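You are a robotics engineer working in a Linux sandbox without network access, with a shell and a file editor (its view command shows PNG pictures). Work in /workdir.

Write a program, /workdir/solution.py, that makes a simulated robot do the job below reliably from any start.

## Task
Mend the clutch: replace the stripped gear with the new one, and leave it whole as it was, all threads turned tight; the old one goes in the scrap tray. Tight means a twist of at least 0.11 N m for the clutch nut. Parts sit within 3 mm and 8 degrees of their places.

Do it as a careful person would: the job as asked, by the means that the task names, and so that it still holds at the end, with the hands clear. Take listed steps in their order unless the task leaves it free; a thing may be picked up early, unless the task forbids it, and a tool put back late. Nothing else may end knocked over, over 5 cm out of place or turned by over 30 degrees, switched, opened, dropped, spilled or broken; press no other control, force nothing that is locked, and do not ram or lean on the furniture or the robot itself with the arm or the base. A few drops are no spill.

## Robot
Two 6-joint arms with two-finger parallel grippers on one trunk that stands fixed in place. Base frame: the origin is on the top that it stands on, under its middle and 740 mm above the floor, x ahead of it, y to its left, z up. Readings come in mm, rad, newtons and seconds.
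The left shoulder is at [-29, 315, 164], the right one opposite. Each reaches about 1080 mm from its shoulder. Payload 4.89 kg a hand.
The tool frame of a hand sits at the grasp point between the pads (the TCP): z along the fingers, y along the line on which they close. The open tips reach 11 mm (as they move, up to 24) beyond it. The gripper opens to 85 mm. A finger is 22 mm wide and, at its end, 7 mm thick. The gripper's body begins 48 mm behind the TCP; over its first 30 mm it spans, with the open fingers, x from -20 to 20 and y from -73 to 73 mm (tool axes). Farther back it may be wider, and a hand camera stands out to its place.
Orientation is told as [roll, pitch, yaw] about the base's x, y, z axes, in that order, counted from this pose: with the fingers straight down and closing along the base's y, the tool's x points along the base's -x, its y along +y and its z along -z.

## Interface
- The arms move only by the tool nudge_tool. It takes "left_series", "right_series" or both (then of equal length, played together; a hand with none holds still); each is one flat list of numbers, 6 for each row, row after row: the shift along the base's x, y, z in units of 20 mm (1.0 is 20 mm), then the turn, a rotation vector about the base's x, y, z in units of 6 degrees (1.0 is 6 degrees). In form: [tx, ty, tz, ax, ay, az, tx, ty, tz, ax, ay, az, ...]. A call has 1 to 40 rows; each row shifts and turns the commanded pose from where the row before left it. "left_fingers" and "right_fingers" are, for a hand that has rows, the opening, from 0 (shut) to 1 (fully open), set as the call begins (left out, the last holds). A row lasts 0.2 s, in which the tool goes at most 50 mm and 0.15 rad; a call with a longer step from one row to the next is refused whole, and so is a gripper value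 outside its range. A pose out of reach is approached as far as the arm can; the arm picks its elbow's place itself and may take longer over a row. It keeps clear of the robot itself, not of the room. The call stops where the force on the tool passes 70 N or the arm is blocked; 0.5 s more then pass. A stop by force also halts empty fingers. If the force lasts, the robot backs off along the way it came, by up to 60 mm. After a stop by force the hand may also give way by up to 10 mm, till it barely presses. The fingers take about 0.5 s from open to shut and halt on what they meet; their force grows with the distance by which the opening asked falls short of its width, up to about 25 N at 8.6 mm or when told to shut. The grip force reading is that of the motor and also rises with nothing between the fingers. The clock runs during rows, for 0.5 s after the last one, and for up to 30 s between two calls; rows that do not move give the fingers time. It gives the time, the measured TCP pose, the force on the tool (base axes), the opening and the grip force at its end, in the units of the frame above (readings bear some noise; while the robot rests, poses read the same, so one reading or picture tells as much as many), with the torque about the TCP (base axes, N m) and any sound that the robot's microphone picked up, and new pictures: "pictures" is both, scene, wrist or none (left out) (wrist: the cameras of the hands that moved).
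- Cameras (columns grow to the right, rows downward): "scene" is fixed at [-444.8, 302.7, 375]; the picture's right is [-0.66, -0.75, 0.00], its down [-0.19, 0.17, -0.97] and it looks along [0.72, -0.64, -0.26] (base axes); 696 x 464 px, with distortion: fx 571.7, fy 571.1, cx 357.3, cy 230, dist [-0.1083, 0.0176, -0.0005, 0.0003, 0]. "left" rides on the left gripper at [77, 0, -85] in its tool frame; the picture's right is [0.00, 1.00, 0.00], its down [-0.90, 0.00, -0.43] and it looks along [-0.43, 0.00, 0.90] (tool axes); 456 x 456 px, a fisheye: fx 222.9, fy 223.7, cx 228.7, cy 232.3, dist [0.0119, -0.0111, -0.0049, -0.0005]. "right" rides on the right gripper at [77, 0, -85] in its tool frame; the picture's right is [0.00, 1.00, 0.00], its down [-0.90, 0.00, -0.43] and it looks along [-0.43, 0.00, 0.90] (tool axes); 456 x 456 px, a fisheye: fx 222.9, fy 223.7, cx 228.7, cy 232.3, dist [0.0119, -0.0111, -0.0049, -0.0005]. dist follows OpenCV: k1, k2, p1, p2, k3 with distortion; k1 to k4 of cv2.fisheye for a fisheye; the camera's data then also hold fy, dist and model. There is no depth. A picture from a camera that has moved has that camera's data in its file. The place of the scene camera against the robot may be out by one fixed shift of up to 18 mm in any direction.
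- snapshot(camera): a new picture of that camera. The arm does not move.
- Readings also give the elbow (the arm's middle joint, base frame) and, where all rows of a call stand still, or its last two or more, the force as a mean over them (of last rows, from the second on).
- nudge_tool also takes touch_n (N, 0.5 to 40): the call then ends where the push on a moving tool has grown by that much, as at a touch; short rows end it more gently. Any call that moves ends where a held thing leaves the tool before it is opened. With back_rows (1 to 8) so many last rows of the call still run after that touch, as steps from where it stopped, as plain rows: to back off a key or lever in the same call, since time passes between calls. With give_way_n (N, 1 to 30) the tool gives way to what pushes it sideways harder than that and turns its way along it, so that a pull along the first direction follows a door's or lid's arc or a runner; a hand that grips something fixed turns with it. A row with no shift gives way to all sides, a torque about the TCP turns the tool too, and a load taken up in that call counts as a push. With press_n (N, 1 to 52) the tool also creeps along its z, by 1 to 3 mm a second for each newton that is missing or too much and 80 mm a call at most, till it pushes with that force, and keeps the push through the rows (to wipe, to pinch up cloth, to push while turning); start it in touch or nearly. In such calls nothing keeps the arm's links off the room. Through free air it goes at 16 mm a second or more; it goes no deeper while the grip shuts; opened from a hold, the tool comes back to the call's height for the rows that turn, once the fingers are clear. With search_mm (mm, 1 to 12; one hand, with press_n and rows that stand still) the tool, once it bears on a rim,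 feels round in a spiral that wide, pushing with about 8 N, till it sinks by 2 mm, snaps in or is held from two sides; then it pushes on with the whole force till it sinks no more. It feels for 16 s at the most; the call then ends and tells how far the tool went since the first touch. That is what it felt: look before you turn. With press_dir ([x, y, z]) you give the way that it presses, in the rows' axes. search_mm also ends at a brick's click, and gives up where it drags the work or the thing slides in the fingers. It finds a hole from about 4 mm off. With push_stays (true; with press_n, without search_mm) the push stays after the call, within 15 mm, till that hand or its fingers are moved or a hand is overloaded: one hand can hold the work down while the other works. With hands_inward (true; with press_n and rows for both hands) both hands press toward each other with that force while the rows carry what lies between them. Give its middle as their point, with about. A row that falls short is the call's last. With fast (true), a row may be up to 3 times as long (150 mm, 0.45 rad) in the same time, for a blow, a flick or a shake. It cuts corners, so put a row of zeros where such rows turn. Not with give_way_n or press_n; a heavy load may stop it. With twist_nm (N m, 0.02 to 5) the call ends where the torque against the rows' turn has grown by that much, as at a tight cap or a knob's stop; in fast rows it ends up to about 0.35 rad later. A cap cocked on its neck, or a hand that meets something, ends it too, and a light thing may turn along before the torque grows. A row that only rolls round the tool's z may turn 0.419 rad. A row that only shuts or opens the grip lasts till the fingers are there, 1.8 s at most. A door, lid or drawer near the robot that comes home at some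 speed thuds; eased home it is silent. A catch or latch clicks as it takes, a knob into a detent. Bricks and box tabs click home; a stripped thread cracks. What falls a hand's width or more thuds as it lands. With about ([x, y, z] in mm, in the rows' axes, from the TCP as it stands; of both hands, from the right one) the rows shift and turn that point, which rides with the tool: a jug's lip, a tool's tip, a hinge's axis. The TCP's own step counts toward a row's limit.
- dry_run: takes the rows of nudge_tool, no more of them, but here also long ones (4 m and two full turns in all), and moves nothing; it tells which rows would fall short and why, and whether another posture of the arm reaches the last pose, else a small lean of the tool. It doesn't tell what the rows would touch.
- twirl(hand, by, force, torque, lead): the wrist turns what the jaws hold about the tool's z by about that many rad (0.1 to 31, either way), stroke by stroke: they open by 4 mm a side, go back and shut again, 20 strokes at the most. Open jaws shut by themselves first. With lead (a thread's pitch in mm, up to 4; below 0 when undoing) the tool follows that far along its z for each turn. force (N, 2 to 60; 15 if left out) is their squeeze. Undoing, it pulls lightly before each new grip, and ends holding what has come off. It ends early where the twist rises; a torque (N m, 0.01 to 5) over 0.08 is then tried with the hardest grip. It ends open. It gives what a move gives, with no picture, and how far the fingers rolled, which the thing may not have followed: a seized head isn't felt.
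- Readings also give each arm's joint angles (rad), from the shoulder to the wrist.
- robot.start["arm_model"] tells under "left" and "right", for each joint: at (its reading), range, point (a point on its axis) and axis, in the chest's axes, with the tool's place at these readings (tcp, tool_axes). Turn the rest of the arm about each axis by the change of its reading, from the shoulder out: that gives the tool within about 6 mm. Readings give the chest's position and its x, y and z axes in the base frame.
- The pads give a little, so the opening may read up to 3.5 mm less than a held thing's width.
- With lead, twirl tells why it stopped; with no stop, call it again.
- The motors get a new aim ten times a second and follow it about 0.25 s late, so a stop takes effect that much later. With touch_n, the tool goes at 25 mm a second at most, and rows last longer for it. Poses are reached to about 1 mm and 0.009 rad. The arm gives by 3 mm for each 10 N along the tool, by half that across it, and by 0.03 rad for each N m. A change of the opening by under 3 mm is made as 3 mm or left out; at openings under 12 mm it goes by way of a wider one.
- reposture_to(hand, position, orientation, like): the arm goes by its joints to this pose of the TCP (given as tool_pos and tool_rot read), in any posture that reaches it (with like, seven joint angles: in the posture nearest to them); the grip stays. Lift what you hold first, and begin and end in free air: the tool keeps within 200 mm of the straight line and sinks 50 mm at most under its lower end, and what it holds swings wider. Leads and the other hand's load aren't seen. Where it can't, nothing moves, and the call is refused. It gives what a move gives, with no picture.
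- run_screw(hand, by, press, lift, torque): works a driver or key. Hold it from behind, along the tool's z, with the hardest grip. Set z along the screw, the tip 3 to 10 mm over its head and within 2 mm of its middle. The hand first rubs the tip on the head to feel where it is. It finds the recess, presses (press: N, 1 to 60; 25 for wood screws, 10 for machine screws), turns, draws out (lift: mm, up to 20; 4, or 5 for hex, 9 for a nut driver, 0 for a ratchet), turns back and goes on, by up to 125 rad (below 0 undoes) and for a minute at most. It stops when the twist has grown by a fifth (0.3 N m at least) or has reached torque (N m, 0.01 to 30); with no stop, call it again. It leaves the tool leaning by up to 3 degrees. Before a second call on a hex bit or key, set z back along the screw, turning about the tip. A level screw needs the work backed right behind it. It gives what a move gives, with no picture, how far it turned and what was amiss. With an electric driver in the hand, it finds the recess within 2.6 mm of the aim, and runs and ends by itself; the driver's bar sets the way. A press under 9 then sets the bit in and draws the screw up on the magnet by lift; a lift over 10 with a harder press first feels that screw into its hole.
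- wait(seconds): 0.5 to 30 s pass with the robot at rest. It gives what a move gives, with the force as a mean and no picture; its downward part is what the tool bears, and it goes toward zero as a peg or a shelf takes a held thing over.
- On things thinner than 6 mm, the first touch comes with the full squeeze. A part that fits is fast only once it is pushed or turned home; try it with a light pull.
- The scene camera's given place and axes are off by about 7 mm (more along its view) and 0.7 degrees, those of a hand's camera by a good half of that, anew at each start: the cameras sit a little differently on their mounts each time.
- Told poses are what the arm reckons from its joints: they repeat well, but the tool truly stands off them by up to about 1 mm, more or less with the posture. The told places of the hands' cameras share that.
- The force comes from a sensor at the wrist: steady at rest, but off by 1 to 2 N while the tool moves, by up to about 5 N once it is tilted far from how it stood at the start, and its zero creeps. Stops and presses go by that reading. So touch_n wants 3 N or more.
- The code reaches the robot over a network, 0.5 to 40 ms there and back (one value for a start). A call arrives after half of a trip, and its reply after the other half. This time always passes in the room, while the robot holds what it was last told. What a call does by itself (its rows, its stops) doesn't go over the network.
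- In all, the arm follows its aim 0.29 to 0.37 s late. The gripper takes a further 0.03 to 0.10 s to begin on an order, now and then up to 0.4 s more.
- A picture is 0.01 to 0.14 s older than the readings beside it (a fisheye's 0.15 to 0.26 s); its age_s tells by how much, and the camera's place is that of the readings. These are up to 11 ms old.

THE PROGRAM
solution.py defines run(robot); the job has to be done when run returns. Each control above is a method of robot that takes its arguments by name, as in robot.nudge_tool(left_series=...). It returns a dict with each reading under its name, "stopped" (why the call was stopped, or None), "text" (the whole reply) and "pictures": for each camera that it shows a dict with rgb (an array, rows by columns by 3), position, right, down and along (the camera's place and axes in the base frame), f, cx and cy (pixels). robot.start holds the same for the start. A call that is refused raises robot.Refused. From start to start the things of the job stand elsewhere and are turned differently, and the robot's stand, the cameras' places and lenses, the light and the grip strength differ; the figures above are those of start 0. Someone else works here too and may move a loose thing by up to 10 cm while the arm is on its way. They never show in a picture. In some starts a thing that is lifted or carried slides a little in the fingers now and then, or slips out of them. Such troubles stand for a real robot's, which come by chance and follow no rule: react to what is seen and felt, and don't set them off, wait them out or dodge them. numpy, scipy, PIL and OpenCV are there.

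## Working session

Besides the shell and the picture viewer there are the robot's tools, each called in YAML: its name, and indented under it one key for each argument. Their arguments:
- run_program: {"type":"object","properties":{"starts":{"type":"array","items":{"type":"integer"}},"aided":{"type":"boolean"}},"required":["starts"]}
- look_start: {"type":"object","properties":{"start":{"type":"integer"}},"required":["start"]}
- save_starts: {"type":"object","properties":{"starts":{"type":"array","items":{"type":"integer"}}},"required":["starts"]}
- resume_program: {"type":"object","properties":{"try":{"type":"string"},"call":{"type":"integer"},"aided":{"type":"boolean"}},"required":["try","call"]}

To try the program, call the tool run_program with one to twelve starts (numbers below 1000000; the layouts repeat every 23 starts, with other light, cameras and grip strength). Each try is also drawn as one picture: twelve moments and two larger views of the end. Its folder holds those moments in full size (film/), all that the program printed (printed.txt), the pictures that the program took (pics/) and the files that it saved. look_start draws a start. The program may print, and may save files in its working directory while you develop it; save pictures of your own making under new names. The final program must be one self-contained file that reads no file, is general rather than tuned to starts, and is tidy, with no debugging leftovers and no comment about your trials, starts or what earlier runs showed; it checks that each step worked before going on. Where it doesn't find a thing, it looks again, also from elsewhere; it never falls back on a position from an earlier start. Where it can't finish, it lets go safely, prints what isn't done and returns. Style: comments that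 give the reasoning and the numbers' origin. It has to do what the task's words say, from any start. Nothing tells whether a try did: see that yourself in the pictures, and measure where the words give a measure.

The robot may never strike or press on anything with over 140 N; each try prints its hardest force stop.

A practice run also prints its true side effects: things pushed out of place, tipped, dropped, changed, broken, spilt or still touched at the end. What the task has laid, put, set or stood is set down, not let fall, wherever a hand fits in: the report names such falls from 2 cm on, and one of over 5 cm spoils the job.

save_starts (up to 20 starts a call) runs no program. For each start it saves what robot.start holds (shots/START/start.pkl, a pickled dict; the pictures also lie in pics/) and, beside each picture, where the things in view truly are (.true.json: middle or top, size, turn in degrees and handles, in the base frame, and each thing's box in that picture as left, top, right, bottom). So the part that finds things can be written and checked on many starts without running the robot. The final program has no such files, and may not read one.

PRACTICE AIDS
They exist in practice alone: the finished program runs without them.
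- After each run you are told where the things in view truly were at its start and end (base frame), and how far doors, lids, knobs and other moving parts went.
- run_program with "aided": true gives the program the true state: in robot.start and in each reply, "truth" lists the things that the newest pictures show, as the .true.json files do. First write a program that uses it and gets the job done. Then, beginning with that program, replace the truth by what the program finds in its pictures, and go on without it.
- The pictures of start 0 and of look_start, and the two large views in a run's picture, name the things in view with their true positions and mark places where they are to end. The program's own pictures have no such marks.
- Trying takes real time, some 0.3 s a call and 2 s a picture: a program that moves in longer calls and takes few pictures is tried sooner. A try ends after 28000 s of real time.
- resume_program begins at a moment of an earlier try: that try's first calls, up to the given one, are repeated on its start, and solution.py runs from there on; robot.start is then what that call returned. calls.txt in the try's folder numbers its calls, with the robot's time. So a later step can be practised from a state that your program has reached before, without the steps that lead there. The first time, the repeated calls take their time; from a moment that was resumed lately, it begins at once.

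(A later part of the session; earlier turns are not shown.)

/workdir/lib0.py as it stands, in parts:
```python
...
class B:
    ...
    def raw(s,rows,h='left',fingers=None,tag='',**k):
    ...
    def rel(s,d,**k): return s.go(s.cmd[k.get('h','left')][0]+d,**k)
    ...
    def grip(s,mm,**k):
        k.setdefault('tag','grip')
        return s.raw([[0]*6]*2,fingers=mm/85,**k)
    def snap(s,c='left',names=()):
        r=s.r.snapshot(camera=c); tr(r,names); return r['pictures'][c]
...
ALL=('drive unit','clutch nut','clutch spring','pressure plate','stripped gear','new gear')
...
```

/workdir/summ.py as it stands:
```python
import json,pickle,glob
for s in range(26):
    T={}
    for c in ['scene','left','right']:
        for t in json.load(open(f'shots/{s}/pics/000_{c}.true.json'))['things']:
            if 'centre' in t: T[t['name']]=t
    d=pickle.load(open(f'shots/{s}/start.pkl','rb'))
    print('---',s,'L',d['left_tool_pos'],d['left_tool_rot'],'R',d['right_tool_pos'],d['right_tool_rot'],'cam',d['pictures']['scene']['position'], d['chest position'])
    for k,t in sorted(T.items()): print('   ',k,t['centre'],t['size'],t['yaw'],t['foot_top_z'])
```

```bash
cd /workdir && cut -c1-200 runs/016_start0/printed.txt | head -70; python summ.py | cut -c1-250
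```

```text
press t 661.1 [111.0, -221.0, 114.4] [-0.002, 0.0, 1.064] F [-0.45, 1.44, 7.68] T [-0.06, 0.1, 0.01] w 21.1 25.4 q7 2.347 
turn t 663.5 [111.5, -220.3, 113.8] [-0.003, -0.002, -1.89] F [1.7, -0.1, 5.0] T [0.08, 0.15, 0.01] w 21.1 25.0 q7 -0.613 
       [('drive unit', [111.0, -219.0, 51.0], -73.0, 0), ('clutch nut', [111.0, -221.0, 99.0], 29.0, 0)]
grip t 665.2 [111.6, -220.3, 113.7] [-0.005, -0.002, -1.894] F [0.92, -0.39, 0.54] T [0.0, 0.11, -0.01] w 32.3 0.0 q7 -0.614 
go t 666.5 [110.5, -220.8, 138.3] [-0.005, -0.002, -1.894] F [0.6, 0.3, -0.1] T [-0.03, 0.08, -0.01] w 32.3 0.0 q7 -0.613 
roll t 668.8 [110.5, -220.9, 138.2] [-0.001, -0.002, 1.065] F [0.4, 0.1, 0.1] T [-0.02, 0.05, 0.0] w 32.3 0.0 q7 2.347 
grip t 670.1 [110.5, -220.9, 138.2] [-0.002, -0.002, 1.067] F [0.42, 0.19, 0.31] T [-0.04, 0.06, -0.01] w 13.2 0.2 q7 2.349 
go t 672.9 [110.6, -221.2, 129.2] [0.0, -0.002, 1.067] F [0.8, -0.3, 1.4] T [0.03, 0.13, -0.01] w 13.2 0.1 q7 2.349 ["stopped in row 11 (left hand): the force on the tool changed by as much as was ask
press t 675.1 [110.6, -221.6, 129.2] [-0.002, 0.003, 1.066] F [0.12, 5.15, 24.68] T [0.29, 0.15, -0.03] w 9.9 4.0 q7 2.347 
t t 676.4 [110.4, -221.6, 129.1] [-0.002, -0.002, 0.893] F [-1.3, 7.7, 29.4] T [0.24, 0.17, 0.02] w 9.7 3.3 q7 2.176 
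       [('drive unit', [111.0, -219.0, 51.0], -73.0, 0), ('clutch nut', [111.0, -221.0, 99.0], 19.0, 0)]
t t 677.7 [110.4, -221.6, 129.1] [-0.001, -0.002, 0.723] F [-2.1, 8.3, 30.3] T [0.24, 0.11, 0.02] w 9.7 2.6 q7 2.005 
       [('drive unit', [111.0, -219.0, 51.0], -73.0, 0), ('clutch nut', [111.0, -221.0, 99.0], 9.0, 0)]
t t 679.0 [110.5, -221.6, 129.1] [-0.002, -0.002, 0.547] F [-1.0, 7.6, 29.3] T [0.25, 0.1, 0.0] w 9.7 2.8 q7 1.829 
       [('drive unit', [111.0, -219.0, 51.0], -73.0, 0), ('clutch nut', [111.0, -221.0, 99.0], -1.0, 0)]
t t 680.3 [110.4, -221.6, 129.1] [-0.002, -0.002, 0.372] F [-1.1, 7.4, 29.9] T [0.32, 0.19, 0.05] w 9.7 3.5 q7 1.655 
       [('drive unit', [111.0, -219.0, 51.0], -73.0, 0), ('clutch nut', [111.0, -221.0, 99.0], -11.0, 0)]
t t 681.6 [110.4, -221.6, 129.0] [-0.002, -0.002, 0.201] F [-1.0, 7.6, 30.3] T [0.3, 0.19, 0.01] w 9.7 3.1 q7 1.484 
       [('drive unit', [111.0, -219.0, 51.0], -73.0, 0), ('clutch nut', [111.0, -221.0, 99.0], -20.0, 0)]
t t 682.9 [110.3, -221.6, 129.0] [-0.002, -0.005, 0.026] F [-1.3, 8.4, 30.2] T [0.21, 0.16, 0.01] w 9.7 2.6 q7 1.309 
       [('drive unit', [111.0, -220.0, 51.0], -73.0, 0), ('clutch nut', [111.0, -221.0, 98.0], -30.0, 0)]
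t t 684.2 [110.3, -221.6, 129.0] [0.0, -0.005, -0.154] F [-1.6, 6.9, 28.3] T [0.27, 0.09, 0.03] w 9.7 3.0 q7 1.131 
       [('drive unit', [111.0, -220.0, 51.0], -73.0, 0), ('clutch nut', [111.0, -221.0, 98.0], -40.0, 0)]
t t 685.5 [110.3, -221.5, 129.0] [0.0, -0.003, -0.33] F [-1.1, 7.7, 29.9] T [0.37, 0.11, -0.01] w 9.7 3.3 q7 0.955 
       [('drive unit', [111.0, -220.0, 51.0], -73.0, 0), ('clutch nut', [111.0, -222.0, 98.0], -50.0, 0)]
t t 686.9 [110.3, -221.5, 128.9] [0.002, -0.007, -0.503] F [-1.5, 7.8, 29.9] T [0.28, 0.12, 0.03] w 9.7 3.3 q7 0.782 
       [('drive unit', [111.0, -220.0, 51.0], -74.0, 0), ('clutch nut', [112.0, -222.0, 98.0], -60.0, 0)]
t t 688.2 [110.2, -221.7, 128.9] [0.002, -0.002, -0.674] F [-2.1, 8.2, 30.2] T [0.13, 0.14, 0.07] w 9.7 2.4 q7 0.609 
       [('drive unit', [111.0, -220.0, 51.0], -74.0, 0), ('clutch nut', [112.0, -222.0, 98.0], -70.0, 0)]
press t 689.5 [110.1, -221.6, 129.0] [0.003, -0.004, -0.675] F [-3.02, 10.99, 41.72] T [0.28, 0.03, 0.04] w 9.9 3.6 q7 0.609 
t t 690.8 [110.1, -221.6, 129.0] [0.002, -0.003, -0.845] F [-4.4, 9.5, 45.1] T [0.22, 0.09, 0.19] w 9.2 2.0 q7 0.438 
       [('drive unit', [111.0, -220.0, 51.0], -74.0, 0), ('clutch nut', [112.0, -222.0, 98.0], -80.0, 0)]
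t t 692.1 [110.4, -221.6, 129.0] [0.0, -0.007, -1.017] F [-3.0, 7.7, 44.6] T [0.22, 0.11, 0.12] w 9.2 1.6 q7 0.265 
       [('drive unit', [112.0, -220.0, 51.0], -75.0, 0), ('clutch nut', [112.0, -222.0, 98.0], -89.0, 0)]
t t 693.4 [110.4, -221.6, 128.9] [0.002, -0.01, -1.192] F [-2.0, 8.4, 44.0] T [0.29, 0.12, 0.27] w 8.8 0.1 q7 0.091 
       [('drive unit', [112.0, -220.0, 51.0], -75.0, 0), ('clutch nut', [112.0, -222.0, 98.0], -92.0, 0)]
t t 694.7 [110.4, -223.0, 129.0] [-0.002, -0.005, -1.363] F [-1.7, 7.7, 46.2] T [0.22, 0.24, 0.14] w 9.2 0.7 q7 -0.082 
       [('drive unit', [112.0, -220.0, 51.0], -75.0, 0), ('clutch nut', [112.0, -222.0, 98.0], -93.0, 0)]
t t 696.0 [110.5, -223.5, 128.9] [-0.002, -0.01, -1.543] F [-2.1, 3.2, 45.6] T [0.22, 0.37, 0.15] w 9.7 2.2 q7 -0.26 
       [('drive unit', [112.0, -220.0, 51.0], -75.0, 0), ('clutch nut', [112.0, -222.0, 98.0], -93.0, 0)]
t t 697.3 [110.0, -224.4, 128.8] [-0.004, -0.016, -1.716] F [-3.5, 0.2, 42.8] T [0.16, 0.33, 0.19] w 9.7 1.6 q7 -0.435 
       [('drive unit', [112.0, -220.0, 51.0], -75.0, 0), ('clutch nut', [112.0, -222.0, 98.0], -94.0, 0)]
t t 698.6 [109.7, -225.1, 128.8] [0.0, -0.016, -1.888] F [-4.9, -0.9, 43.8] T [0.22, 0.32, 0.26] w 9.7 2.3 q7 -0.607 
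       [('drive unit', [112.0, -220.0, 51.0], -75.0, 0), ('clutch nut', [112.0, -222.0, 98.0], -94.0, 0)]
t t 699.9 [108.9, -225.5, 129.2] [0.002, -0.012, -2.059] F [-7.5, -3.1, 44.6] T [0.31, 0.3, 0.29] w 9.7 1.7 q7 -0.777 
       [('drive unit', [112.0, -220.0, 51.0], -75.0, 0), ('clutch nut', [112.0, -222.0, 98.0], -95.0, 0)]
t t 701.2 [108.2, -225.4, 129.1] [0.005, -0.014, -2.236] F [-7.8, -1.4, 45.3] T [0.19, 0.22, 0.26] w 9.2 1.7 q7 -0.951 
       [('drive unit', [112.0, -220.0, 51.0], -75.0, 0), ('clutch nut', [113.0, -222.0, 98.0], -96.0, 0)]
t t 702.6 [109.6, -224.6, 129.3] [0.002, -0.004, -2.404] F [0.7, 0.0, 2.1] T [-0.01, 0.07, 0.0] w 12.7 0.1 q7 -1.119 ['stopped in row 3 (left hand): the held thing left the tool; the commanded pose is
       [('drive unit', [114.0, -219.0, 51.0], -79.0, 0), ('clutch nut', [114.0, -221.0, 98.0], -100.0, 0)]
go t 703.9 [109.2, -224.1, 158.9] [0.003, -0.005, -2.404] F [0.4, -0.2, 0.9] T [0.05, 0.05, -0.03] w 13.2 0.0 q7 -1.119 
       [('drive unit', [114.0, -219.0, 51.0], -79.0, 0), ('new gear', [114.0, -221.0, 61.0], -15.0, 0), ('pressure plate', [115.0, -221.0, 71.0], -80.0, 0), ('clutch nut', [114.0, -221.0, 98.0], -100.
real 40.37660884857178
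--- 0 L [387.0, -31.7, 343.5] [0.0, 0.0, 0.0] R [464.4, -570.1, 282.3] [-0.005, -0.002, 0.003] cam [-444.8  302.7  375. ] [0.1, 0.1, 164.0]
    clutch nut [109.0, -221.0, 98.0] [22.0, 22.0, 13.0] -76.0 [92.0, 105.0]
    clutch spring [109.0, -221.0, 85.0] [11.0, 11.0, 14.0] -76.0 [78.0, 92.0]
    drive unit [109.0, -219.0, 51.0] [108.0, 52.0, 101.0] -76.0 [0.0, 101.0]
    leaflet [382.0, -156.0, 133.0] [420.0, 193.0, 265.0] -87.0 [0.0, 265.0]
    new gear [155.0, -342.0, 17.0] [49.0, 49.0, 7.0] -84.0 [13.0, 20.0]
    pressure plate [109.0, -221.0, 71.0] [36.0, 36.0, 13.0] -76.0 [65.0, 78.0]
    scrap tray [200.0, -25.0, 11.0] [100.0, 100.0, 22.0] -90.0 [0.0, 22.0]
    stripped gear [109.0, -221.0, 62.0] [49.0, 49.0, 7.0] -76.0 [58.0, 65.0]
--- 1 L [385.4, -52.0, 343.7] [0.0, 0.0, 0.001] R [300.5, -772.9, 269.6] [-0.001, -0.002, 0.003] cam [-369.4  111.3  694. ] [-0.0, 0.1, 164.1]
    clutch nut [136.0, -207.0, 98.0] [22.0, 22.0, 13.0] -86.0 [92.0, 105.0]
    clutch spring [136.0, -207.0, 85.0] [11.0, 11.0, 14.0] -86.0 [78.0, 92.0]
    drive unit [136.0, -205.0, 51.0] [108.0, 52.0, 101.0] -86.0 [0.0, 101.0]
    leaflet [329.0, -108.0, 133.0] [420.0, 193.0, 265.0] -82.0 [0.0, 265.0]
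    new gear [161.0, -327.0, 17.0] [49.0, 49.0, 7.0] -110.0 [13.0, 20.0]
    pressure plate [136.0, -207.0, 71.0] [36.0, 36.0, 13.0] -86.0 [65.0, 78.0]
    scrap tray [150.0, -25.0, 11.0] [100.0, 100.0, 22.0] -90.0 [0.0, 22.0]
    stripped gear [136.0, -207.0, 62.0] [49.0, 49.0, 7.0] -86.0 [58.0, 65.0]
--- 2 L [388.8, -8.3, 343.1] [0.0, 0.0, 0.002] R [426.5, -556.0, 268.5] [0.0, -0.003, 0.0] cam [-395.7  403.   992.8] [0.1, -0.0, 163.8]
    clutch nut [127.0, -163.0, 98.0] [22.0, 22.0, 13.0] -94.0 [92.0, 105.0]
    clutch spring [127.0, -163.0, 85.0] [11.0, 11.0, 14.0] -94.0 [78.0, 92.0]
    drive unit [127.0, -161.0, 51.0] [108.0, 52.0, 101.0] -94.0 [0.0, 101.0]
    gear stand [163.0, -313.0, 9.0] [64.0, 64.0, 17.0] -127.0 [0.0, 17.0]
    leaflet [377.0, -142.0, 133.0] [420.0, 193.0, 265.0] -89.0 [0.0, 265.0]
    new gear [163.0, -313.0, 17.0] [49.0, 49.0, 7.0] -127.0 [13.0, 20.0]
    pressure plate [127.0, -163.0, 71.0] [36.0, 36.0, 13.0] -94.0 [65.0, 78.0]
    scrap tray [200.0, -25.0, 11.0] [100.0, 100.0, 22.0] -90.0 [0.0, 22.0]
    stripped gear [127.0, -163.0, 62.0] [49.0, 49.0, 7.0] -94.0 [58.0, 65.0]
--- 3 L [386.7, -32.9, 303.4] [0.0, 0.0, 0.0] R [420.6, -617.2, 272.6] [0.0, -0.002, 0.002] cam [-313.7  194.7  741.3] [0.0, -0.1, 164.0]
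    clutch nut [203.0, -178.0, 98.0] [22.0, 22.0, 13.0] -53.0 [92.0, 105.0]
    clutch spring [203.0, -178.0, 85.0] [11.0, 11.0, 14.0] -53.0 [78.0, 92.0]
    drive unit [201.0, -177.0, 51.0] [108.0, 52.0, 101.0] -53.0 [0.0, 101.0]
    leaflet [376.0, -154.0, 133.0] [420.0, 193.0, 265.0] -89.0 [0.0, 265.0]
    new gear [150.0, -312.0, 17.0] [49.0, 49.0, 7.0] -90.0 [13.0, 20.0]
    pressure plate [203.0, -178.0, 71.0] [36.0, 36.0, 13.0] -53.0 [65.0, 78.0]
    stripped gear [203.0, -178.0, 62.0] [49.0, 49.0, 7.0] -53.0 [58.0, 65.0]
--- 4 L [388.7, -5.3, 358.0] [0.001, 0.0, 0.002] R [425.4, -501.6, 352.9] [-0.004, -0.002, 0.002] cam [-593.3  461.1  776.1] [0.0, -0.1, 164.0]
    clutch nut [253.0, -168.0, 98.0] [22.0, 22.0, 13.0] -66.0 [92.0, 105.0]
    clutch spring [253.0, -168.0, 85.0] [11.0, 11.0, 14.0] -66.0 [78.0, 92.0]
    drive unit [252.0, -166.0, 51.0] [108.0, 52.0, 101.0] -66.0 [0.0, 101.0]
    gear stand [229.0, -344.0, 9.0] [64.0, 64.0, 17.0] -69.0 [0.0, 17.0]
    leaflet [419.0, -182.0, 133.0] [420.0, 193.0, 265.0] -91.0 [0.0, 265.0]
    new gear [229.0, -344.0, 17.0] [49.0, 49.0, 7.0] -69.0 [13.0, 20.0]
    pressure plate [253.0, -168.0, 71.0] [36.0, 36.0, 13.0] -66.0 [65.0, 78.0]
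    stripped gear [253.0, -168.0, 62.0] [49.0, 49.0, 7.0] -66.0 [58.0, 65.0]
--- 5 L [384.4, -52.0, 350.1] [0.0, 0.0, -0.002] R [419.8, -548.4, 295.5] [0.0, 0.0, 0.002] cam [-164.2  185.2  791.1] [-0.1, 0.1, 164.2]
    clutch nut [79.0, -132.0, 98.0] [22.0, 22.0, 13.0] -100.0 [92.0, 105.0]
    clutch spring [79.0, -132.0, 85.0] [11.0, 11.0, 14.0] -100.0 [78.0, 92.0]
    drive unit [80.0, -130.0, 51.0] [108.0, 52.0, 101.0] -100.0 [0.0, 101.0]
    leaflet [416.0, -260.0, 133.0] [420.0, 193.0, 265.0] -90.0 [0.0, 265.0]
    new gear [131.0, -280.0, 17.0] [49.0, 49.0, 7.0] -69.0 [13.0, 20.0]
    pressure plate [79.0, -132.0, 71.0] [36.0, 36.0, 13.0] -100.0 [65.0, 78.0]
    scrap tray [205.0, -142.0, 11.0] [100.0, 100.0, 22.0] 103.0 [0.0, 22.0]
    stripped gear [79.0, -132.0, 62.0] [49.0, 49.0, 7.0] -100.0 [58.0, 65.0]
--- 6 L [387.4, -27.2, 366.6] [0.0, 0.002, 0.002] R [484.9, -580.3, 272.9] [-0.002, 0.0, 0.002] cam [ 92.3 598.9 339.3] [-0.2, 0.1, 164.0]
    clutch nut [57.0, -183.0, 98.0] [22.0, 22.0, 13.0] -126.0 [92.0, 105.0]
    clutch spring [57.0, -183.0, 85.0] [11.0, 11.0, 14.0] -126.0 [78.0, 92.0]
    drive unit [58.0, -182.0, 51.0] [108.0, 52.0, 101.0] -126.0 [0.0, 101.0]
    leaflet [395.0, -129.0, 133.0] [420.0, 193.0, 265.0] -99.0 [0.0, 265.0]
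    new gear [192.0, -312.0, 17.0] [49.0, 49.0, 7.0] -103.0 [13.0, 20.0]
    pressure plate [57.0, -183.0, 71.0] [36.0, 36.0, 13.0] -126.0 [65.0, 78.0]
    scrap tray [200.0, -25.0, 11.0] [100.0, 100.0, 22.0] -90.0 [0.0, 22.0]
    stripped gear [57.0, -183.0, 62.0] [49.0, 49.0, 7.0] -126.0 [58.0, 65.0]
--- 7 L [387.8, -21.8, 333.6] [0.0, 0.0, 0.0] R [402.6, -553.5, 334.2] [-0.002, -0.002, 0.002] cam [-603.1  644.5  460.9] [0.1, 0.1, 163.9]
    clutch nut [182.0, -173.0, 98.0] [22.0, 22.0, 13.0] -165.0 [92.0, 105.0]
    clutch spring [182.0, -173.0, 85.0] [11.0, 11.0, 14.0] -165.0 [78.0, 92.0]
    drive unit [184.0, -173.0, 51.0] [108.0, 52.0, 101.0] -165.0 [0.0, 101.0]
    leaflet [387.0, -241.0, 133.0] [420.0, 193.0, 265.0] -96.0 [0.0, 265.0]
    new gear [98.0, -297.0, 17.0] [49.0, 49.0, 7.0] -75.0 [13.0, 20.0]
    pressure plate [182.0, -173.0, 71.0] [36.0, 36.0, 13.0] -165.0 [65.0, 78.0]
    scrap tray [200.0, -25.0, 11.0] [100.0, 100.0, 22.0] -90.0 [0.0, 22.0]
    stripped gear [182.0, -173.0, 62.0] [49.0, 49.0, 7.0] -165.0 [58.0, 65.0]
--- 8 L [384.6, -53.1, 290.9] [0.0, 0.0, 0.002] R [419.8, -485.7, 300.7] [0.0, 0.0, 0.002] cam [ -257.4 -1108.8   956. ] [0.0, -0.2, 164.2]
    clutch nut [5.0, -155.0, 98.0] [22.0, 22.0, 13.0] -70.0 [92.0, 105.0]
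    drive unit [5.0, -154.0, 51.0] [108.0, 52.0, 101.0] -70.0 [0.0, 101.0]
    leaflet [379.0, -240.0, 133.0] [420.0, 193.0, 265.0] -90.0 [0.0, 265.0]
    new gear [30.0, -270.0, 17.0] [49.0, 49.0, 7.0] -101.0 [13.0, 20.0]
    pressure plate [5.0, -155.0, 71.0] [36.0, 36.0, 13.0] -70.0 [65.0, 78.0]
    scrap tray [205.0, -205.0, 11.0] [100.0, 100.0, 22.0] -158.0 [0.0, 22.0]
    stripped gear [5.0, -155.0, 62.0] [49.0, 49.0, 7.0] -70.0 [58.0, 65.0]
--- 9 L [381.6, -71.6, 344.6] [0.0, 0.0, 0.002] R [386.7, -406.1, 276.7] [0.0, 0.0, 0.001] cam [-100.8  -19.6  811.9] [-0.1, -0.1, 164.1]
    clutch nut [140.0, -168.0, 98.0] [22.0, 22.0, 13.0] -27.0 [92.0, 105.0]
    clutch spring [140.0, -168.0, 85.0] [11.0, 11.0, 14.0] -27.0 [78.0, 92.0]
    drive unit [138.0, -167.0, 51.0] [108.0, 52.0, 101.0] -27.0 [0.0, 101.0]
    gear stand [150.0, -300.0, 9.0] [64.0, 64.0, 17.0] -74.0 [0.0, 17.0]
    leaflet [352.0, -238.0, 133.0] [420.0, 193.0, 265.0] -86.0 [0.0, 265.0]
    new gear [150.0, -300.0, 17.0] [49.0, 49.0, 7.0] -74.0 [13.0, 20.0]
    pressure plate [140.0, -168.0, 71.0] [36.0, 36.0, 13.0] -27.0 [65.0, 78.0]
    scrap tray [150.0, -25.0, 11.0] [100.0, 100.0, 22.0] -90.0 [0.0, 22.0]
    stripped gear [140.0, -168.0, 62.0] [49.0, 49.0, 7.0] -27.0 [58.0, 65.0]
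--- 10 L [386.1, -42.9, 300.5] [0.0, 0.0, 0.002] R [388.5, -572.0, 269.9] [0.0, 0.002, 0.002] cam [-251.8  201.5  813.8] [0.1, 0.1, 163.9]
    clutch nut [163.0, -202.0, 98.0] [22.0, 22.0, 13.0] -85.0 [92.0, 105.0]
    clutch spring [163.0, -202.0, 85.0] [11.0, 11.0, 14.0] -85.0 [78.0, 92.0]
    drive unit [162.0, -200.0, 51.0] [108.0, 52.0, 101.0] -85.0 [0.0, 101.0]
    leaflet [375.0, -140.0, 133.0] [420.0, 193.0, 265.0] -84.0 [0.0, 265.0]
    new gear [34.0, -288.0, 17.0] [49.0, 49.0, 7.0] -60.0 [13.0, 20.0]
    pressure plate [163.0, -202.0, 71.0] [36.0, 36.0, 13.0] -85.0 [65.0, 78.0]
    scrap tray [150.0, -25.0, 11.0] [100.0, 100.0, 22.0] -90.0 [0.0, 22.0]
    stripped gear [163.0, -202.0, 62.0] [49.0, 49.0, 7.0] -85.0 [58.0, 65.0]
--- 11 L [386.9, -35.4, 352.7] [0.002, 0.002, 0.001] R [413.3, -591.4, 323.9] [-0.002, -0.005, -0.001] cam [-260.9  164.6  762.2] [-0.2, -0.0, 163.9]
    clutch nut [212.0, -170.0, 98.0] [22.0, 22.0, 13.0] -135.0 [92.0, 105.0]
    clutch spring [212.0, -170.0, 85.0] [11.0, 11.0, 14.0] -135.0 [78.0, 92.0]
    drive unit [213.0, -169.0, 51.0] [108.0, 52.0, 101.0] -135.0 [0.0, 101.0]
    leaflet [405.0, -135.0, 133.0] [420.0, 193.0, 265.0] -92.0 [0.0, 265.0]
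    new gear [162.0, -318.0, 17.0] [49.0, 49.0, 7.0] -122.0 [13.0, 20.0]
    pressure plate [212.0, -170.0, 71.0] [36.0, 36.0, 13.0] -135.0 [65.0, 78.0]
    scrap tray [200.0, -25.0, 11.0] [100.0, 100.0, 22.0] -90.0 [0.0, 22.0]
    stripped gear [212.0, -170.0, 62.0] [49.0, 49.0, 7.0] -135.0 [58.0, 65.0]
--- 12 L [388.2, -2.9, 358.9] [0.0, 0.0, 0.0] R [387.0, -405.9, 289.1] [0.0, 0.0, 0.002] cam [ -60.  -113.8  985.7] [0.0, 0.2, 163.8]
    clutch nut [60.0, -131.0, 98.0] [22.0, 22.0, 13.0] -74.0 [92.0, 105.0]
    clutch spring [60.0, -131.0, 85.0] [11.0, 11.0, 14.0] -74.0 [78.0, 92.0]
    drive unit [60.0, -130.0, 51.0] [108.0, 52.0, 101.0] -74.0 [0.0, 101.0]
    gear stand [253.0, -245.0, 9.0] [64.0, 64.0, 17.0] -124.0 [0.0, 17.0]
    leaflet [429.0, -190.0, 133.0] [420.0, 193.0, 265.0] -90.0 [0.0, 265.0]
    new gear [253.0, -245.0, 17.0] [49.0, 49.0, 7.0] -124.0 [13.0, 20.0]
    pressure plate [60.0, -131.0, 71.0] [36.0, 36.0, 13.0] -74.0 [65.0, 78.0]
    scrap tray [238.0, -102.0, 11.0] [100.0, 100.0, 22.0] 98.0 [0.0, 22.0]
    stripped gear [60.0, -131.0, 62.0] [49.0, 49.0, 7.0] -74.0 [58.0, 65.0]
--- 13 L [385.3, -48.7, 327.4] [0.0, 0.0, 0.0] R [444.6, -460.8, 274.6] [0.002, 0.0, 0.0] cam [-220.3  215.4  683.8] [-0.1, 0.0, 164.1]
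    clutch nut [217.0, -164.0, 98.0] [22.0, 22.0, 13.0] -64.0 [92.0, 105.0]
    clutch spring [217.0, -164.0, 85.0] [11.0, 11.0, 14.0] -64.0 [78.0, 92.0]
    drive unit [216.0, -163.0, 51.0] [108.0, 52.0, 101.0] -64.0 [0.0, 101.0]
    gear stand [232.0, -366.0, 9.0] [64.0, 64.0, 17.0] -82.0 [0.0, 17.0]
    leaflet [393.0, -149.0, 133.0] [420.0, 193.0, 265.0] -93.0 [0.0, 265.0]
    new gear [232.0, -366.0, 17.0] [49.0, 49.0, 7.0] -82.0 [13.0, 20.0]
    pressure plate [217.0, -164.0, 71.0] [36.0, 36.0, 13.0] -64.0 [65.0, 78.0]
    scrap tray [200.0, -25.0, 11.0] [100.0, 100.0, 22.0] -90.0 [0.0, 22.0]
    stripped gear [217.0, -164.0, 62.0] [49.0, 49.0, 7.0] -64.0 [58.0, 65.0]
--- 14 L [388.2, -6.3, 263.2] [0.0, 0.0, 0.0] R [437.6, -478.6, 356.5] [0.003, 0.004, -0.001] cam [-51.6 278.4 790.7] [0.0, 0.0, 164.2]
    clutch nut [265.0, -196.0, 98.0] [22.0, 22.0, 13.0] -116.0 [92.0, 105.0]
    clutch spring [265.0, -196.0, 85.0] [11.0, 11.0, 14.0] -116.0 [78.0, 92.0]
    drive unit [266.0, -194.0, 51.0] [108.0, 52.0, 101.0] -116.0 [0.0, 101.0]
    leaflet [431.0, -164.0, 133.0] [420.0, 193.0, 265.0] -90.0 [0.0, 265.0]
    new gear [173.0, -331.0, 17.0] [49.0, 49.0, 7.0] -101.0 [13.0, 20.0]
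    pressure plate [265.0, -196.0, 71.0] [36.0, 36.0, 13.0] -116.0 [65.0, 78.0]
    scrap tray [200.0, -25.0, 11.0] [100.0, 100.0, 22.0] -90.0 [0.0, 22.0]
    stripped gear [265.0, -196.0, 62.0] [49.0, 49.0, 7.0] -116.0 [58.0, 65.0]
    yellow plug [180.0, 253.0, 5.0] [11.0, 11.0, 54.0] -90.0 [0.0, 11.0]
--- 15 L [466.4, -88.1, 291.3] [0.0, 0.0, 0.002] R [399.2, -546.0, 362.3] [0.0, 0.0, 0.0] cam [-187.5  131.   786.4] [-0.1, -0.0, 164.1]
    clutch nut [267.0, -179.0, 98.0] [22.0, 22.0, 13.0] -74.0 [92.0, 105.0]
    clutch spring [267.0, -179.0, 85.0] [11.0, 11.0, 14.0] -74.0 [78.0, 92.0]
    drive unit [266.0, -177.0, 51.0] [108.0, 52.0, 101.0] -74.0 [0.0, 101.0]
    gear stand [255.0, -300.0, 9.0] [64.0, 64.0, 17.0] -86.0 [0.0, 17.0]
    leaflet [430.0, -186.0, 133.0] [420.0, 193.0, 265.0] -90.0 [0.0, 265.0]
    new gear [255.0, -300.0, 17.0] [49.0, 49.0, 7.0] -86.0 [13.0, 20.0]
    pressure plate [267.0, -179.0, 71.0] [36.0, 36.0, 13.0] -74.0 [65.0, 78.0]
    stripped gear [267.0, -179.0, 62.0] [49.0, 49.0, 7.0] -74.0 [58.0, 65.0]
--- 16 L [465.5, -91.4, 323.6] [0.0, 0.002, 0.002] R [435.7, -505.5, 338.0] [-0.002, 0.0, 0.002] cam [-196.9  297.5  665.6] [0.2, 0.1, 164.0]
    clutch nut [82.0, -143.0, 98.0] [22.0, 22.0, 13.0] -101.0 [92.0, 105.0]
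    clutch spring [82.0, -143.0, 85.0] [11.0, 11.0, 14.0] -101.0 [78.0, 92.0]
    drive unit [83.0, -141.0, 51.0] [108.0, 52.0, 101.0] -101.0 [0.0, 101.0]
    gear stand [216.0, -352.0, 9.0] [64.0, 64.0, 17.0] -113.0 [0.0, 17.0]
    leaflet [407.0, -196.0, 133.0] [420.0, 193.0, 265.0] -93.0 [0.0, 265.0]
    new gear [216.0, -352.0, 17.0] [49.0, 49.0, 7.0] -113.0 [13.0, 20.0]
    pressure plate [82.0, -143.0, 71.0] [36.0, 36.0, 13.0] -101.0 [65.0, 78.0]
    scrap tray [205.0, -220.0, 11.0] [100.0, 100.0, 22.0] 57.0 [0.0, 22.0]
    stripped gear [82.0, -143.0, 62.0] [49.0, 49.0, 7.0] -101.0 [58.0, 65.0]
--- 17 L [466.7, -88.1, 345.0] [0.0, -0.002, 0.002] R [407.5, -489.6, 313.0] [-0.002, -0.001, 0.0] cam [ -462.5 -1000.6   778.3] [-0.1, 0.1, 163.9]
    clutch nut [289.0, -312.0, 98.0] [22.0, 22.0, 13.0] -88.0 [92.0, 105.0]
    clutch spring [289.0, -312.0, 85.0] [11.0, 11.0, 14.0] -88.0 [78.0, 92.0]
    drive unit [289.0, -310.0, 51.0] [108.0, 52.0, 101.0] -88.0 [0.0, 101.0]
    gear stand [151.0, -313.0, 9.0] [64.0, 64.0, 17.0] -100.0 [0.0, 17.0]
    leaflet [429.0, -190.0, 133.0] [420.0, 193.0, 265.0] -90.0 [0.0, 265.0]
    new gear [151.0, -313.0, 17.0] [49.0, 49.0, 7.0] -100.0 [13.0, 20.0]
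    pressure plate [289.0, -312.0, 71.0] [36.0, 36.0, 13.0] -88.0 [65.0, 78.0]
    stripped gear [289.0, -312.0, 62.0] [49.0, 49.0, 7.0] -88.0 [58.0, 65.0]
--- 18 L [382.4, -64.2, 336.5] [0.003, -0.002, -0.002] R [424.4, -535.3, 294.1] [-0.002, -0.002, 0.002] cam [-180.2  121.9  866.9] [-0.0, -0.1, 164.0]
    clutch nut [104.0, -197.0, 98.0] [22.0, 22.0, 13.0] -42.0 [92.0, 105.0]
    clutch spring [104.0, -197.0, 85.0] [11.0, 11.0, 14.0] -42.0 [78.0, 92.0]
    drive unit [103.0, -195.0, 51.0] [108.0, 52.0, 101.0] -42.0 [0.0, 101.0]
    leaflet [398.0, -162.0, 133.0] [420.0, 193.0, 265.0] -89.0 [0.0, 265.0]
    new gear [146.0, -307.0, 17.0] [49.0, 49.0, 7.0] -83.0 [13.0, 20.0]
    pressure plate [104.0, -197.0, 71.0] [36.0, 36.0, 13.0] -42.0 [65.0, 78.0]
    scrap tray [200.0, -25.0, 11.0] [100.0, 100.0, 22.0] -90.0 [0.0, 22.0]
    stripped gear [104.0, -197.0, 62.0] [49.0, 49.0, 7.0] -42.0 [58.0, 65.0]
--- 19 L [384.0, -59.8, 353.1] [0.0, 0.0, 0.002] R [386.2, -406.8, 286.6] [0.0, 0.0, 0.0] cam [-471.4  316.4  459.2] [0.0, -0.0, 164.0]
    clutch nut [71.0, -189.0, 98.0] [22.0, 22.0, 13.0] -77.0 [92.0, 105.0]
    clutch spring [71.0, -189.0, 85.0] [11.0, 11.0, 14.0] -77.0 [78.0, 92.0]
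    drive unit [71.0, -187.0, 51.0] [108.0, 52.0, 101.0] -77.0 [0.0, 101.0]
    gear stand [198.0, -332.0, 9.0] [64.0, 64.0, 17.0] -64.0 [0.0, 17.0]
    leaflet [406.0, -81.0, 133.0] [420.0, 193.0, 265.0] -85.0 [0.0, 265.0]
    new gear [198.0, -332.0, 17.0] [49.0, 49.0, 7.0] -64.0 [13.0, 20.0]
    pressure plate [71.0, -189.0, 71.0] [36.0, 36.0, 13.0] -77.0 [65.0, 78.0]
    scrap tray [200.0, -25.0, 11.0] [100.0, 100.0, 22.0] -90.0 [0.0, 22.0]
    stripped gear [71.0, -189.0, 62.0] [49.0, 49.0, 7.0] -77.0 [58.0, 65.0]
--- 20 L [388.4, -21.6, 348.8] [0.0, 0.0, 0.002] R [359.9, -430.4, 296.6] [0.0, 0.0, 0.0] cam [-345.9  247.9  604.4] [-0.1, 0.1, 164.2]
    clutch nut [261.0, -118.0, 98.0] [22.0, 22.0, 13.0] -120.0 [92.0, 105.0]
    clutch spring [261.0, -118.0, 85.0] [11.0, 11.0, 14.0] -120.0 [78.0, 92.0]
    drive unit [262.0, -116.0, 51.0] [108.0, 52.0, 101.0] -120.0 [0.0, 101.0]
    gear stand [199.0, -336.0, 9.0] [64.0, 64.0, 17.0] -127.0 [0.0, 17.0]
    leaflet [429.0, -190.0, 133.0] [420.0, 193.0, 265.0] -90.0 [0.0, 265.0]
    new gear [199.0, -336.0, 17.0] [49.0, 49.0, 7.0] -127.0 [13.0, 20.0]
    pressure plate [261.0, -118.0, 71.0] [36.0, 36.0, 13.0] -120.0 [65.0, 78.0]
    stripped gear [261.0, -118.0, 62.0] [49.0, 49.0, 7.0] -120.0 [58.0, 65.0]
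--- 21 L [388.2, 0.0, 356.0] [0.0, 0.0, 0.0] R [440.4, -647.3, 342.2] [0.002, -0.002, 0.0] cam [-149.3  145.2  888.4] [0.1, 0.0, 163.9]
    clutch nut [243.0, -165.0, 98.0] [22.0, 22.0, 13.0] -65.0 [92.0, 105.0]
    clutch spring [243.0, -165.0, 85.0] [11.0, 11.0, 14.0] -65.0 [78.0, 92.0]
    drive unit [243.0, -163.0, 51.0] [108.0, 52.0, 101.0] -65.0 [0.0, 101.0]
    leaflet [420.0, -178.0, 133.0] [420.0, 193.0, 265.0] -92.0 [0.0, 265.0]
    new gear [257.0, -293.0, 17.0] [49.0, 49.0, 7.0] -64.0 [13.0, 20.0]
    pressure plate [243.0, -165.0, 71.0] [36.0, 36.0, 13.0] -65.0 [65.0, 78.0]
    stripped gear [243.0, -165.0, 62.0] [49.0, 49.0, 7.0] -65.0 [58.0, 65.0]
--- 22 L [387.8, -20.4, 275.8] [0.0, -0.002, 0.0] R [448.3, -596.0, 277.0] [0.0, 0.002, 0.002] cam [-509.6  536.5  784.1] [0.0, -0.1, 163.8]
    clutch nut [63.0, -180.0, 98.0] [22.0, 22.0, 13.0] -40.0 [92.0, 105.0]
    clutch spring [63.0, -180.0, 85.0] [11.0, 11.0, 14.0] -40.0 [78.0, 92.0]
    drive unit [62.0, -178.0, 51.0] [108.0, 52.0, 101.0] -40.0 [0.0, 101.0]
    gear stand [208.0, -378.0, 9.0] [64.0, 64.0, 17.0] -107.0 [0.0, 17.0]
    leaflet [425.0, -229.0, 133.0] [420.0, 193.0, 265.0] -88.0 [0.0, 265.0]
    new gear [208.0, -378.0, 17.0] [49.0, 49.0, 7.0] -107.0 [13.0, 20.0]
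    pressure plate [63.0, -180.0, 71.0] [36.0, 36.0, 13.0] -40.0 [65.0, 78.0]
    scrap tray [219.0, -136.0, 11.0] [100.0, 100.0, 22.0] 174.0 [0.0, 22.0]
    stripped gear [63.0, -180.0, 62.0] [49.0, 49.0, 7.0] -40.0 [58.0, 65.0]
    yellow plug [180.0, 253.0, 5.0] [11.0, 11.0, 54.0] -90.0 [0.0, 11.0]
--- 23 L [474.6, -10.4, 332.4] [0.0, 0.0, 0.003] R [312.6, -784.6, 263.2] [0.0, 0.0, 0.0] cam [-361.   182.2  703.6] [-0.1, 0.1, 164.1]
    clutch nut [109.0, -221.0, 98.0] [22.0, 22.0, 13.0] -76.0 [92.0, 105.0]
    clutch spring [109.0, -221.0, 85.0] [11.0, 11.0, 14.0] -76.0 [78.0, 92.0]
    drive unit [109.0, -219.0, 51.0] [108.0, 52.0, 101.0] -76.0 [0.0, 101.0]
    leaflet [382.0, -156.0, 133.0] [420.0, 193.0, 265.0] -87.0 [0.0, 265.0]
    new gear [155.0, -342.0, 17.0] [49.0, 49.0, 7.0] -84.0 [13.0, 20.0]
    pressure plate [109.0, -221.0, 71.0] [36.0, 36.0, 13.0] -76.0 [65.0, 78.0]
    scrap tray [200.0, -25.0, 11.0] [100.0, 100.0, 22.0] -90.0 [0.0, 22.0]
    stripped gear [109.0, -221.0, 62.0] [49.0, 49.0, 7.0] -76.0 [58.0, 65.0]
--- 24 L [386.6, -38.7, 360.9] [0.0, 0.0, 0.0] R [366.2, -425.2, 328.0] [0.0, 0.0, 0.002] cam [-421.8  314.6  328.6] [-0.0, 0.0, 164.1]
    clutch nut [136.0, -207.0, 98.0] [22.0, 22.0, 13.0] -86.0 [92.0, 105.0]
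    clutch spring [136.0, -207.0, 85.0] [11.0, 11.0, 14.0] -86.0 [78.0, 92.0]
    drive unit [136.0, -205.0, 51.0] [108.0, 52.0, 101.0] -86.0 [0.0, 101.0]
    gear stand [161.0, -327.0, 9.0] [64.0, 64.0, 17.0] -110.0 [0.0, 17.0]
    leaflet [329.0, -108.0, 133.0] [420.0, 193.0, 265.0] -82.0 [0.0, 265.0]
    new gear [161.0, -327.0, 17.0] [49.0, 49.0, 7.0] -110.0 [13.0, 20.0]
    pressure plate [136.0, -207.0, 71.0] [36.0, 36.0, 13.0] -86.0 [65.0, 78.0]
    scrap tray [150.0, -25.0, 11.0] [100.0, 100.0, 22.0] -90.0 [0.0, 22.0]
    stripped gear [136.0, -207.0, 62.0] [49.0, 49.0, 7.0] -86.0 [58.0, 65.0]
--- 25 L [468.0, -78.8, 362.7] [0.0, 0.0, 0.002] R [372.4, -481.8, 368.8] [-0.002, 0.0, 0.002] cam [-256.9  395.2  438. ] [0.2, -0.1, 163.7]
    clutch nut [127.0, -163.0, 98.0] [22.0, 22.0, 13.0] -94.0 [92.0, 105.0]
    clutch spring [127.0, -163.0, 85.0] [11.0, 11.0, 14.0] -94.0 [78.0, 92.0]
    drive unit [127.0, -161.0, 51.0] [108.0, 52.0, 101.0] -94.0 [0.0, 101.0]
    leaflet [377.0, -142.0, 133.0] [420.0, 193.0, 265.0] -89.0 [0.0, 265.0]
    new gear [163.0, -313.0, 17.0] [49.0, 49.0, 7.0] -127.0 [13.0, 20.0]
    pressure plate [127.0, -163.0, 71.0] [36.0, 36.0, 13.0] -94.0 [65.0, 78.0]
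    stripped gear [127.0, -163.0, 62.0] [49.0, 49.0, 7.0] -94.0 [58.0, 65.0]
```

```bash
cd /workdir && python -c "
import pickle,numpy as np
s=pickle.load(open('shots/0/start.pkl','rb'))
print(s.keys())
import pprint; pprint.pprint(s['arm_model'],width=200,compact=True)
"; ls runs/010_start0/pics | head -50; ls v
```

```text
dict_keys(['stopped', 'text', 'time_s', 'left_tool_pos', 'left_tool_rot', 'left_wrist_force', 'left_ft_torque', 'left_grip_width', 'left_grasp_force', 'left_joint angles', 'left_elbow', 'right_tool_pos', 'right_tool_rot', 'right_wrist_force', 'right_ft_torque', 'right_grip_width', 'right_grasp_force', 'right_joint angles', 'right_elbow', 'chest position', 'chest axes', 'pictures', 'arm_model'])
{'left': {'at': [0.7018, 0.11676, 0.0, 1.45491, 1.57149, 1.57027, 0.70197],
          'axis': [[0.0, 0.0, -1.0], [0.6456, 0.7637, 0.0], [0.0, 0.0, 0.0], [0.6456, 0.7637, 0.0], [-0.6456, -0.7637, 0.0], [0.7637, -0.6456, -0.0002], [0.0005, 0.0002, 1.0]],
          'point': [[60.0, 420.0, 0.0], [-29.1, 314.6, 0.0], [-29.1, 314.6, 0.0], [93.3, 382.7, 422.1], [392.7, 129.6, 421.8], [310.7, 32.6, 421.8], [387.0, -31.9, 321.8]],
          'range': [[-2.96706, 2.96706], [-1.65806, 1.95477], [0.0, 0.0], [0.03491, 2.86234], [-1.15192, 4.76475], [-2.96706, 2.96706], [-3.05433, 3.05433]],
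          'slides': [False, False, False, False, False, False, False],
          'tcp': [387.0, -32.0, 179.7],
          'tool_axes': [[-1.0, -0.0002, 0.0005], [-0.0002, 1.0, -0.0002], [-0.0005, -0.0002, -1.0]]},
 'right': {'at': [-0.67021, -0.18623, 0.0, 1.9045, 1.72212, 1.57359, -0.67387],
           'axis': [[0.0, 0.0, 1.0], [0.6211, 0.7837, 0.0], [0.0, 0.0, 0.0], [0.6211, 0.7837, 0.0], [-0.6211, -0.7837, 0.0], [-0.7837, 0.6211, -0.0039], [0.0013, -0.0047, -1.0]],
           'point': [[60.0, -420.0, 0.0], [145.7, -311.8, 0.0], [145.7, -311.8, 0.0], [2.7, -365.6, 417.7], [306.6, -606.5, 360.1], [385.4, -506.9, 360.1], [463.9, -569.5, 260.5]],
           'range': [[-2.96706, 2.96706], [-1.65806, 1.95477], [0.0, 0.0], [0.03491, 2.86234], [-1.15192, 4.76475], [-2.96706, 2.96706], [-3.05433, 3.05433]],
           'slides': [False, False, False, False, False, False, False],
           'tcp': [464.1, -570.2, 118.5],
           'tool_axes': [[-1.0, -0.0038, -0.0013], [-0.0037, 1.0, -0.0047], [0.0013, -0.0047, -1.0]]}}
277_left.json
277_left.png
283_left.json
283_left.png
292_left.json
292_left.png
294_left.json
294_left.png
296_left.json
296_left.png
298_left.json
298_left.png
300_left.json
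300_left.png
302_left.json
302_left.png
304_left.json
304_left.png
a.jpg
b.jpg
sc0.jpg
sc1.jpg
```

```bash
cd /workdir && sed -n '449,458p' runs/016_start0/calls.txt; cat > ex.py <<'EOF'
def run(robot):
    t0=time.time()
    b=B(robot)
    def st():
        t={t['name']:t for t in b.last['truth']}
        u,n=t['drive unit'],t['clutch nut']
        print('         unit',u['centre'],u['yaw'],'nut',n['centre'],'rel',n['yaw']-u['yaw'])
    def avg(P,n=5):
        T=[];F=[]
        for i in range(n):
            b.raw([[0]*6],press_n=P,tag=None); T.append(b.last['left_ft_torque']);F.append(b.last['left_wrist_force'])
        print('   avg',b.last['left_tool_pos'],np.round(np.mean(F,0),1),np.round(np.mean(T,0),3),np.round(np.std(T,0),3),b.last['left_grip_width'])
    T=[robot.wait(seconds=0.5)['left_ft_torque'] for i in range(6)];print(T)
    T=[robot.snapshot(camera='left')['left_ft_torque'] for i in range(3)];print(T)
    b.grip(0)
    b.rel([0,0,-15],step=1,touch_n=3)
    b.raw([[0]*6]*3,press_n=30,tag='press')
    b.raw([[0,0,0,0,0,-10]]*8,press_n=30,tag='t'); st()
    P=50
    b.raw([[0]*6]*3,press_n=P,tag='press'); avg(P)
    for i in range(12):
        b.raw([[0,0,0,0,0,-3]]*2+[[0]*6]*1,press_n=P,tag='t'); avg(P); st()
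        if 'crack' in b.last['text']: break
    b.rel([0,0,30],step=10); b.snap(names=ALL)
    print('real',time.time()-t0)
EOF
cat lib0.py ex.py > solution.py
```

```text
449 659.8 s nudge_tool
450 661.1 s nudge_tool
451 663.5 s nudge_tool
452 665.2 s nudge_tool
453 666.5 s nudge_tool
454 668.8 s nudge_tool
455 670.1 s nudge_tool
456 672.9 s nudge_tool
457 675.1 s nudge_tool
458 676.4 s nudge_tool
```

resume_program:
  try: "runs/016_start0"
  call: 454
  aided: true

```text
start 0: the program crashed; ended at 675 s after 7 calls; force stops 0; side effects: none; picture: runs/017_start0/film.png
truly, at the start (base frame, mm): drive unit middle [109.0, -219.0, 51.0], turned -76.0 degrees; new gear middle [155.0, -342.0, 17.0], turned -84.0 degrees; pressure plate middle [109.0, -221.0, 71.0], turned -76.0 degrees; clutch spring middle [109.0, -221.0, 85.0], turned -76.0 degrees; clutch nut middle [109.0, -221.0, 98.0], turned -76.0 degrees; stripped gear middle [109.0, -221.0, 62.0], turned -76.0 degrees; scrap tray top [200.0, -25.0, 4.0], turned -90.0 degrees; leaflet middle [382.0, -156.0, 133.0], turned -87.0 degrees; scrap tray middle [200.0, -25.0, 11.0], turned -90.0 degrees
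truly, at the end (base frame, mm): drive unit middle [111.0, -219.0, 51.0], turned -73.0 degrees; new gear middle [111.0, -221.0, 62.0], turned -10.0 degrees; pressure plate middle [112.0, -221.0, 72.0], turned -75.0 degrees; clutch spring middle [112.0, -221.0, 85.0], turned -75.0 degrees; clutch nut middle [111.0, -221.0, 99.0], turned 28.0 degrees; stripped gear middle [205.0, -24.0, 8.0], turned -73.0 degrees; scrap tray top [203.0, -25.0, 4.0], turned -90.0 degrees; gear stand middle [155.0, -342.0, 9.0], turned -84.0 degrees; scrap tray middle [203.0, -25.0, 11.0], turned -90.0 degrees; leaflet middle [382.0, -156.0, 133.0], turned -87.0 degrees
[[-0.02, 0.06, -0.02], [-0.01, 0.07, -0.01], [-0.02, 0.03, -0.02], [-0.04, 0.09, -0.02], [-0.02, 0.07, -0.01], [0.0, 0.06, -0.01]]
Traceback (most recent call last):
  File "solution.py", line 74, in run
    T=[robot.snapshot(camera='left')['left_ft_torque'] for i in range(3)];print(T)
       ~~~~~~~~~~~~~~~~~~~~~~~~~~~~~^^^^^^^^^^^^^^^^^^
KeyError: 'left_ft_torque'
```

```bash
cd /workdir && cut -c1-170 runs/017_start0/printed.txt | head -70
```

```text
[[-0.02, 0.06, -0.02], [-0.01, 0.07, -0.01], [-0.02, 0.03, -0.02], [-0.04, 0.09, -0.02], [-0.02, 0.07, -0.01], [0.0, 0.06, -0.01]]
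Traceback (most recent call last):
  File "solution.py", line 74, in run
    T=[robot.snapshot(camera='left')['left_ft_torque'] for i in range(3)];print(T)
       ~~~~~~~~~~~~~~~~~~~~~~~~~~~~~^^^^^^^^^^^^^^^^^^
KeyError: 'left_ft_torque'
```

```bash
cd /workdir && cat > ex.py <<'EOF'
def run(robot):
    t0=time.time()
    b=B(robot)
    def st():
        t={t['name']:t for t in b.last['truth']}
        u,n=t['drive unit'],t['clutch nut']
        print('         unit',u['centre'],u['yaw'],'nut',n['centre'],'rel',n['yaw']-u['yaw'])
    def avg():
        r=robot.wait(seconds=1)
        print('   avg',r['left_tool_pos'],r['left_wrist_force'],r['left_ft_torque'],r['left_grip_width'])
    b.grip(0)
    b.rel([0,0,-15],step=1,touch_n=3); avg()
    b.raw([[0]*6]*3,press_n=30,tag='press')
    b.raw([[0,0,0,0,0,-10]]*8,press_n=30,tag='t'); st()
    P=50
    b.raw([[0]*6]*3,press_n=P,push_stays=True,tag='press'); avg()
    for i in range(12):
        b.raw([[0,0,0,0,0,-3]]*2+[[0]*6]*1,press_n=P,push_stays=True,tag='t'); avg(); st()
        if 'crack' in b.last['text']: break
    b.rel([0,0,30],step=10); b.snap(names=ALL)
    print('real',time.time()-t0)
EOF
cat lib0.py ex.py > solution.py
```

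```text
(no output)
```

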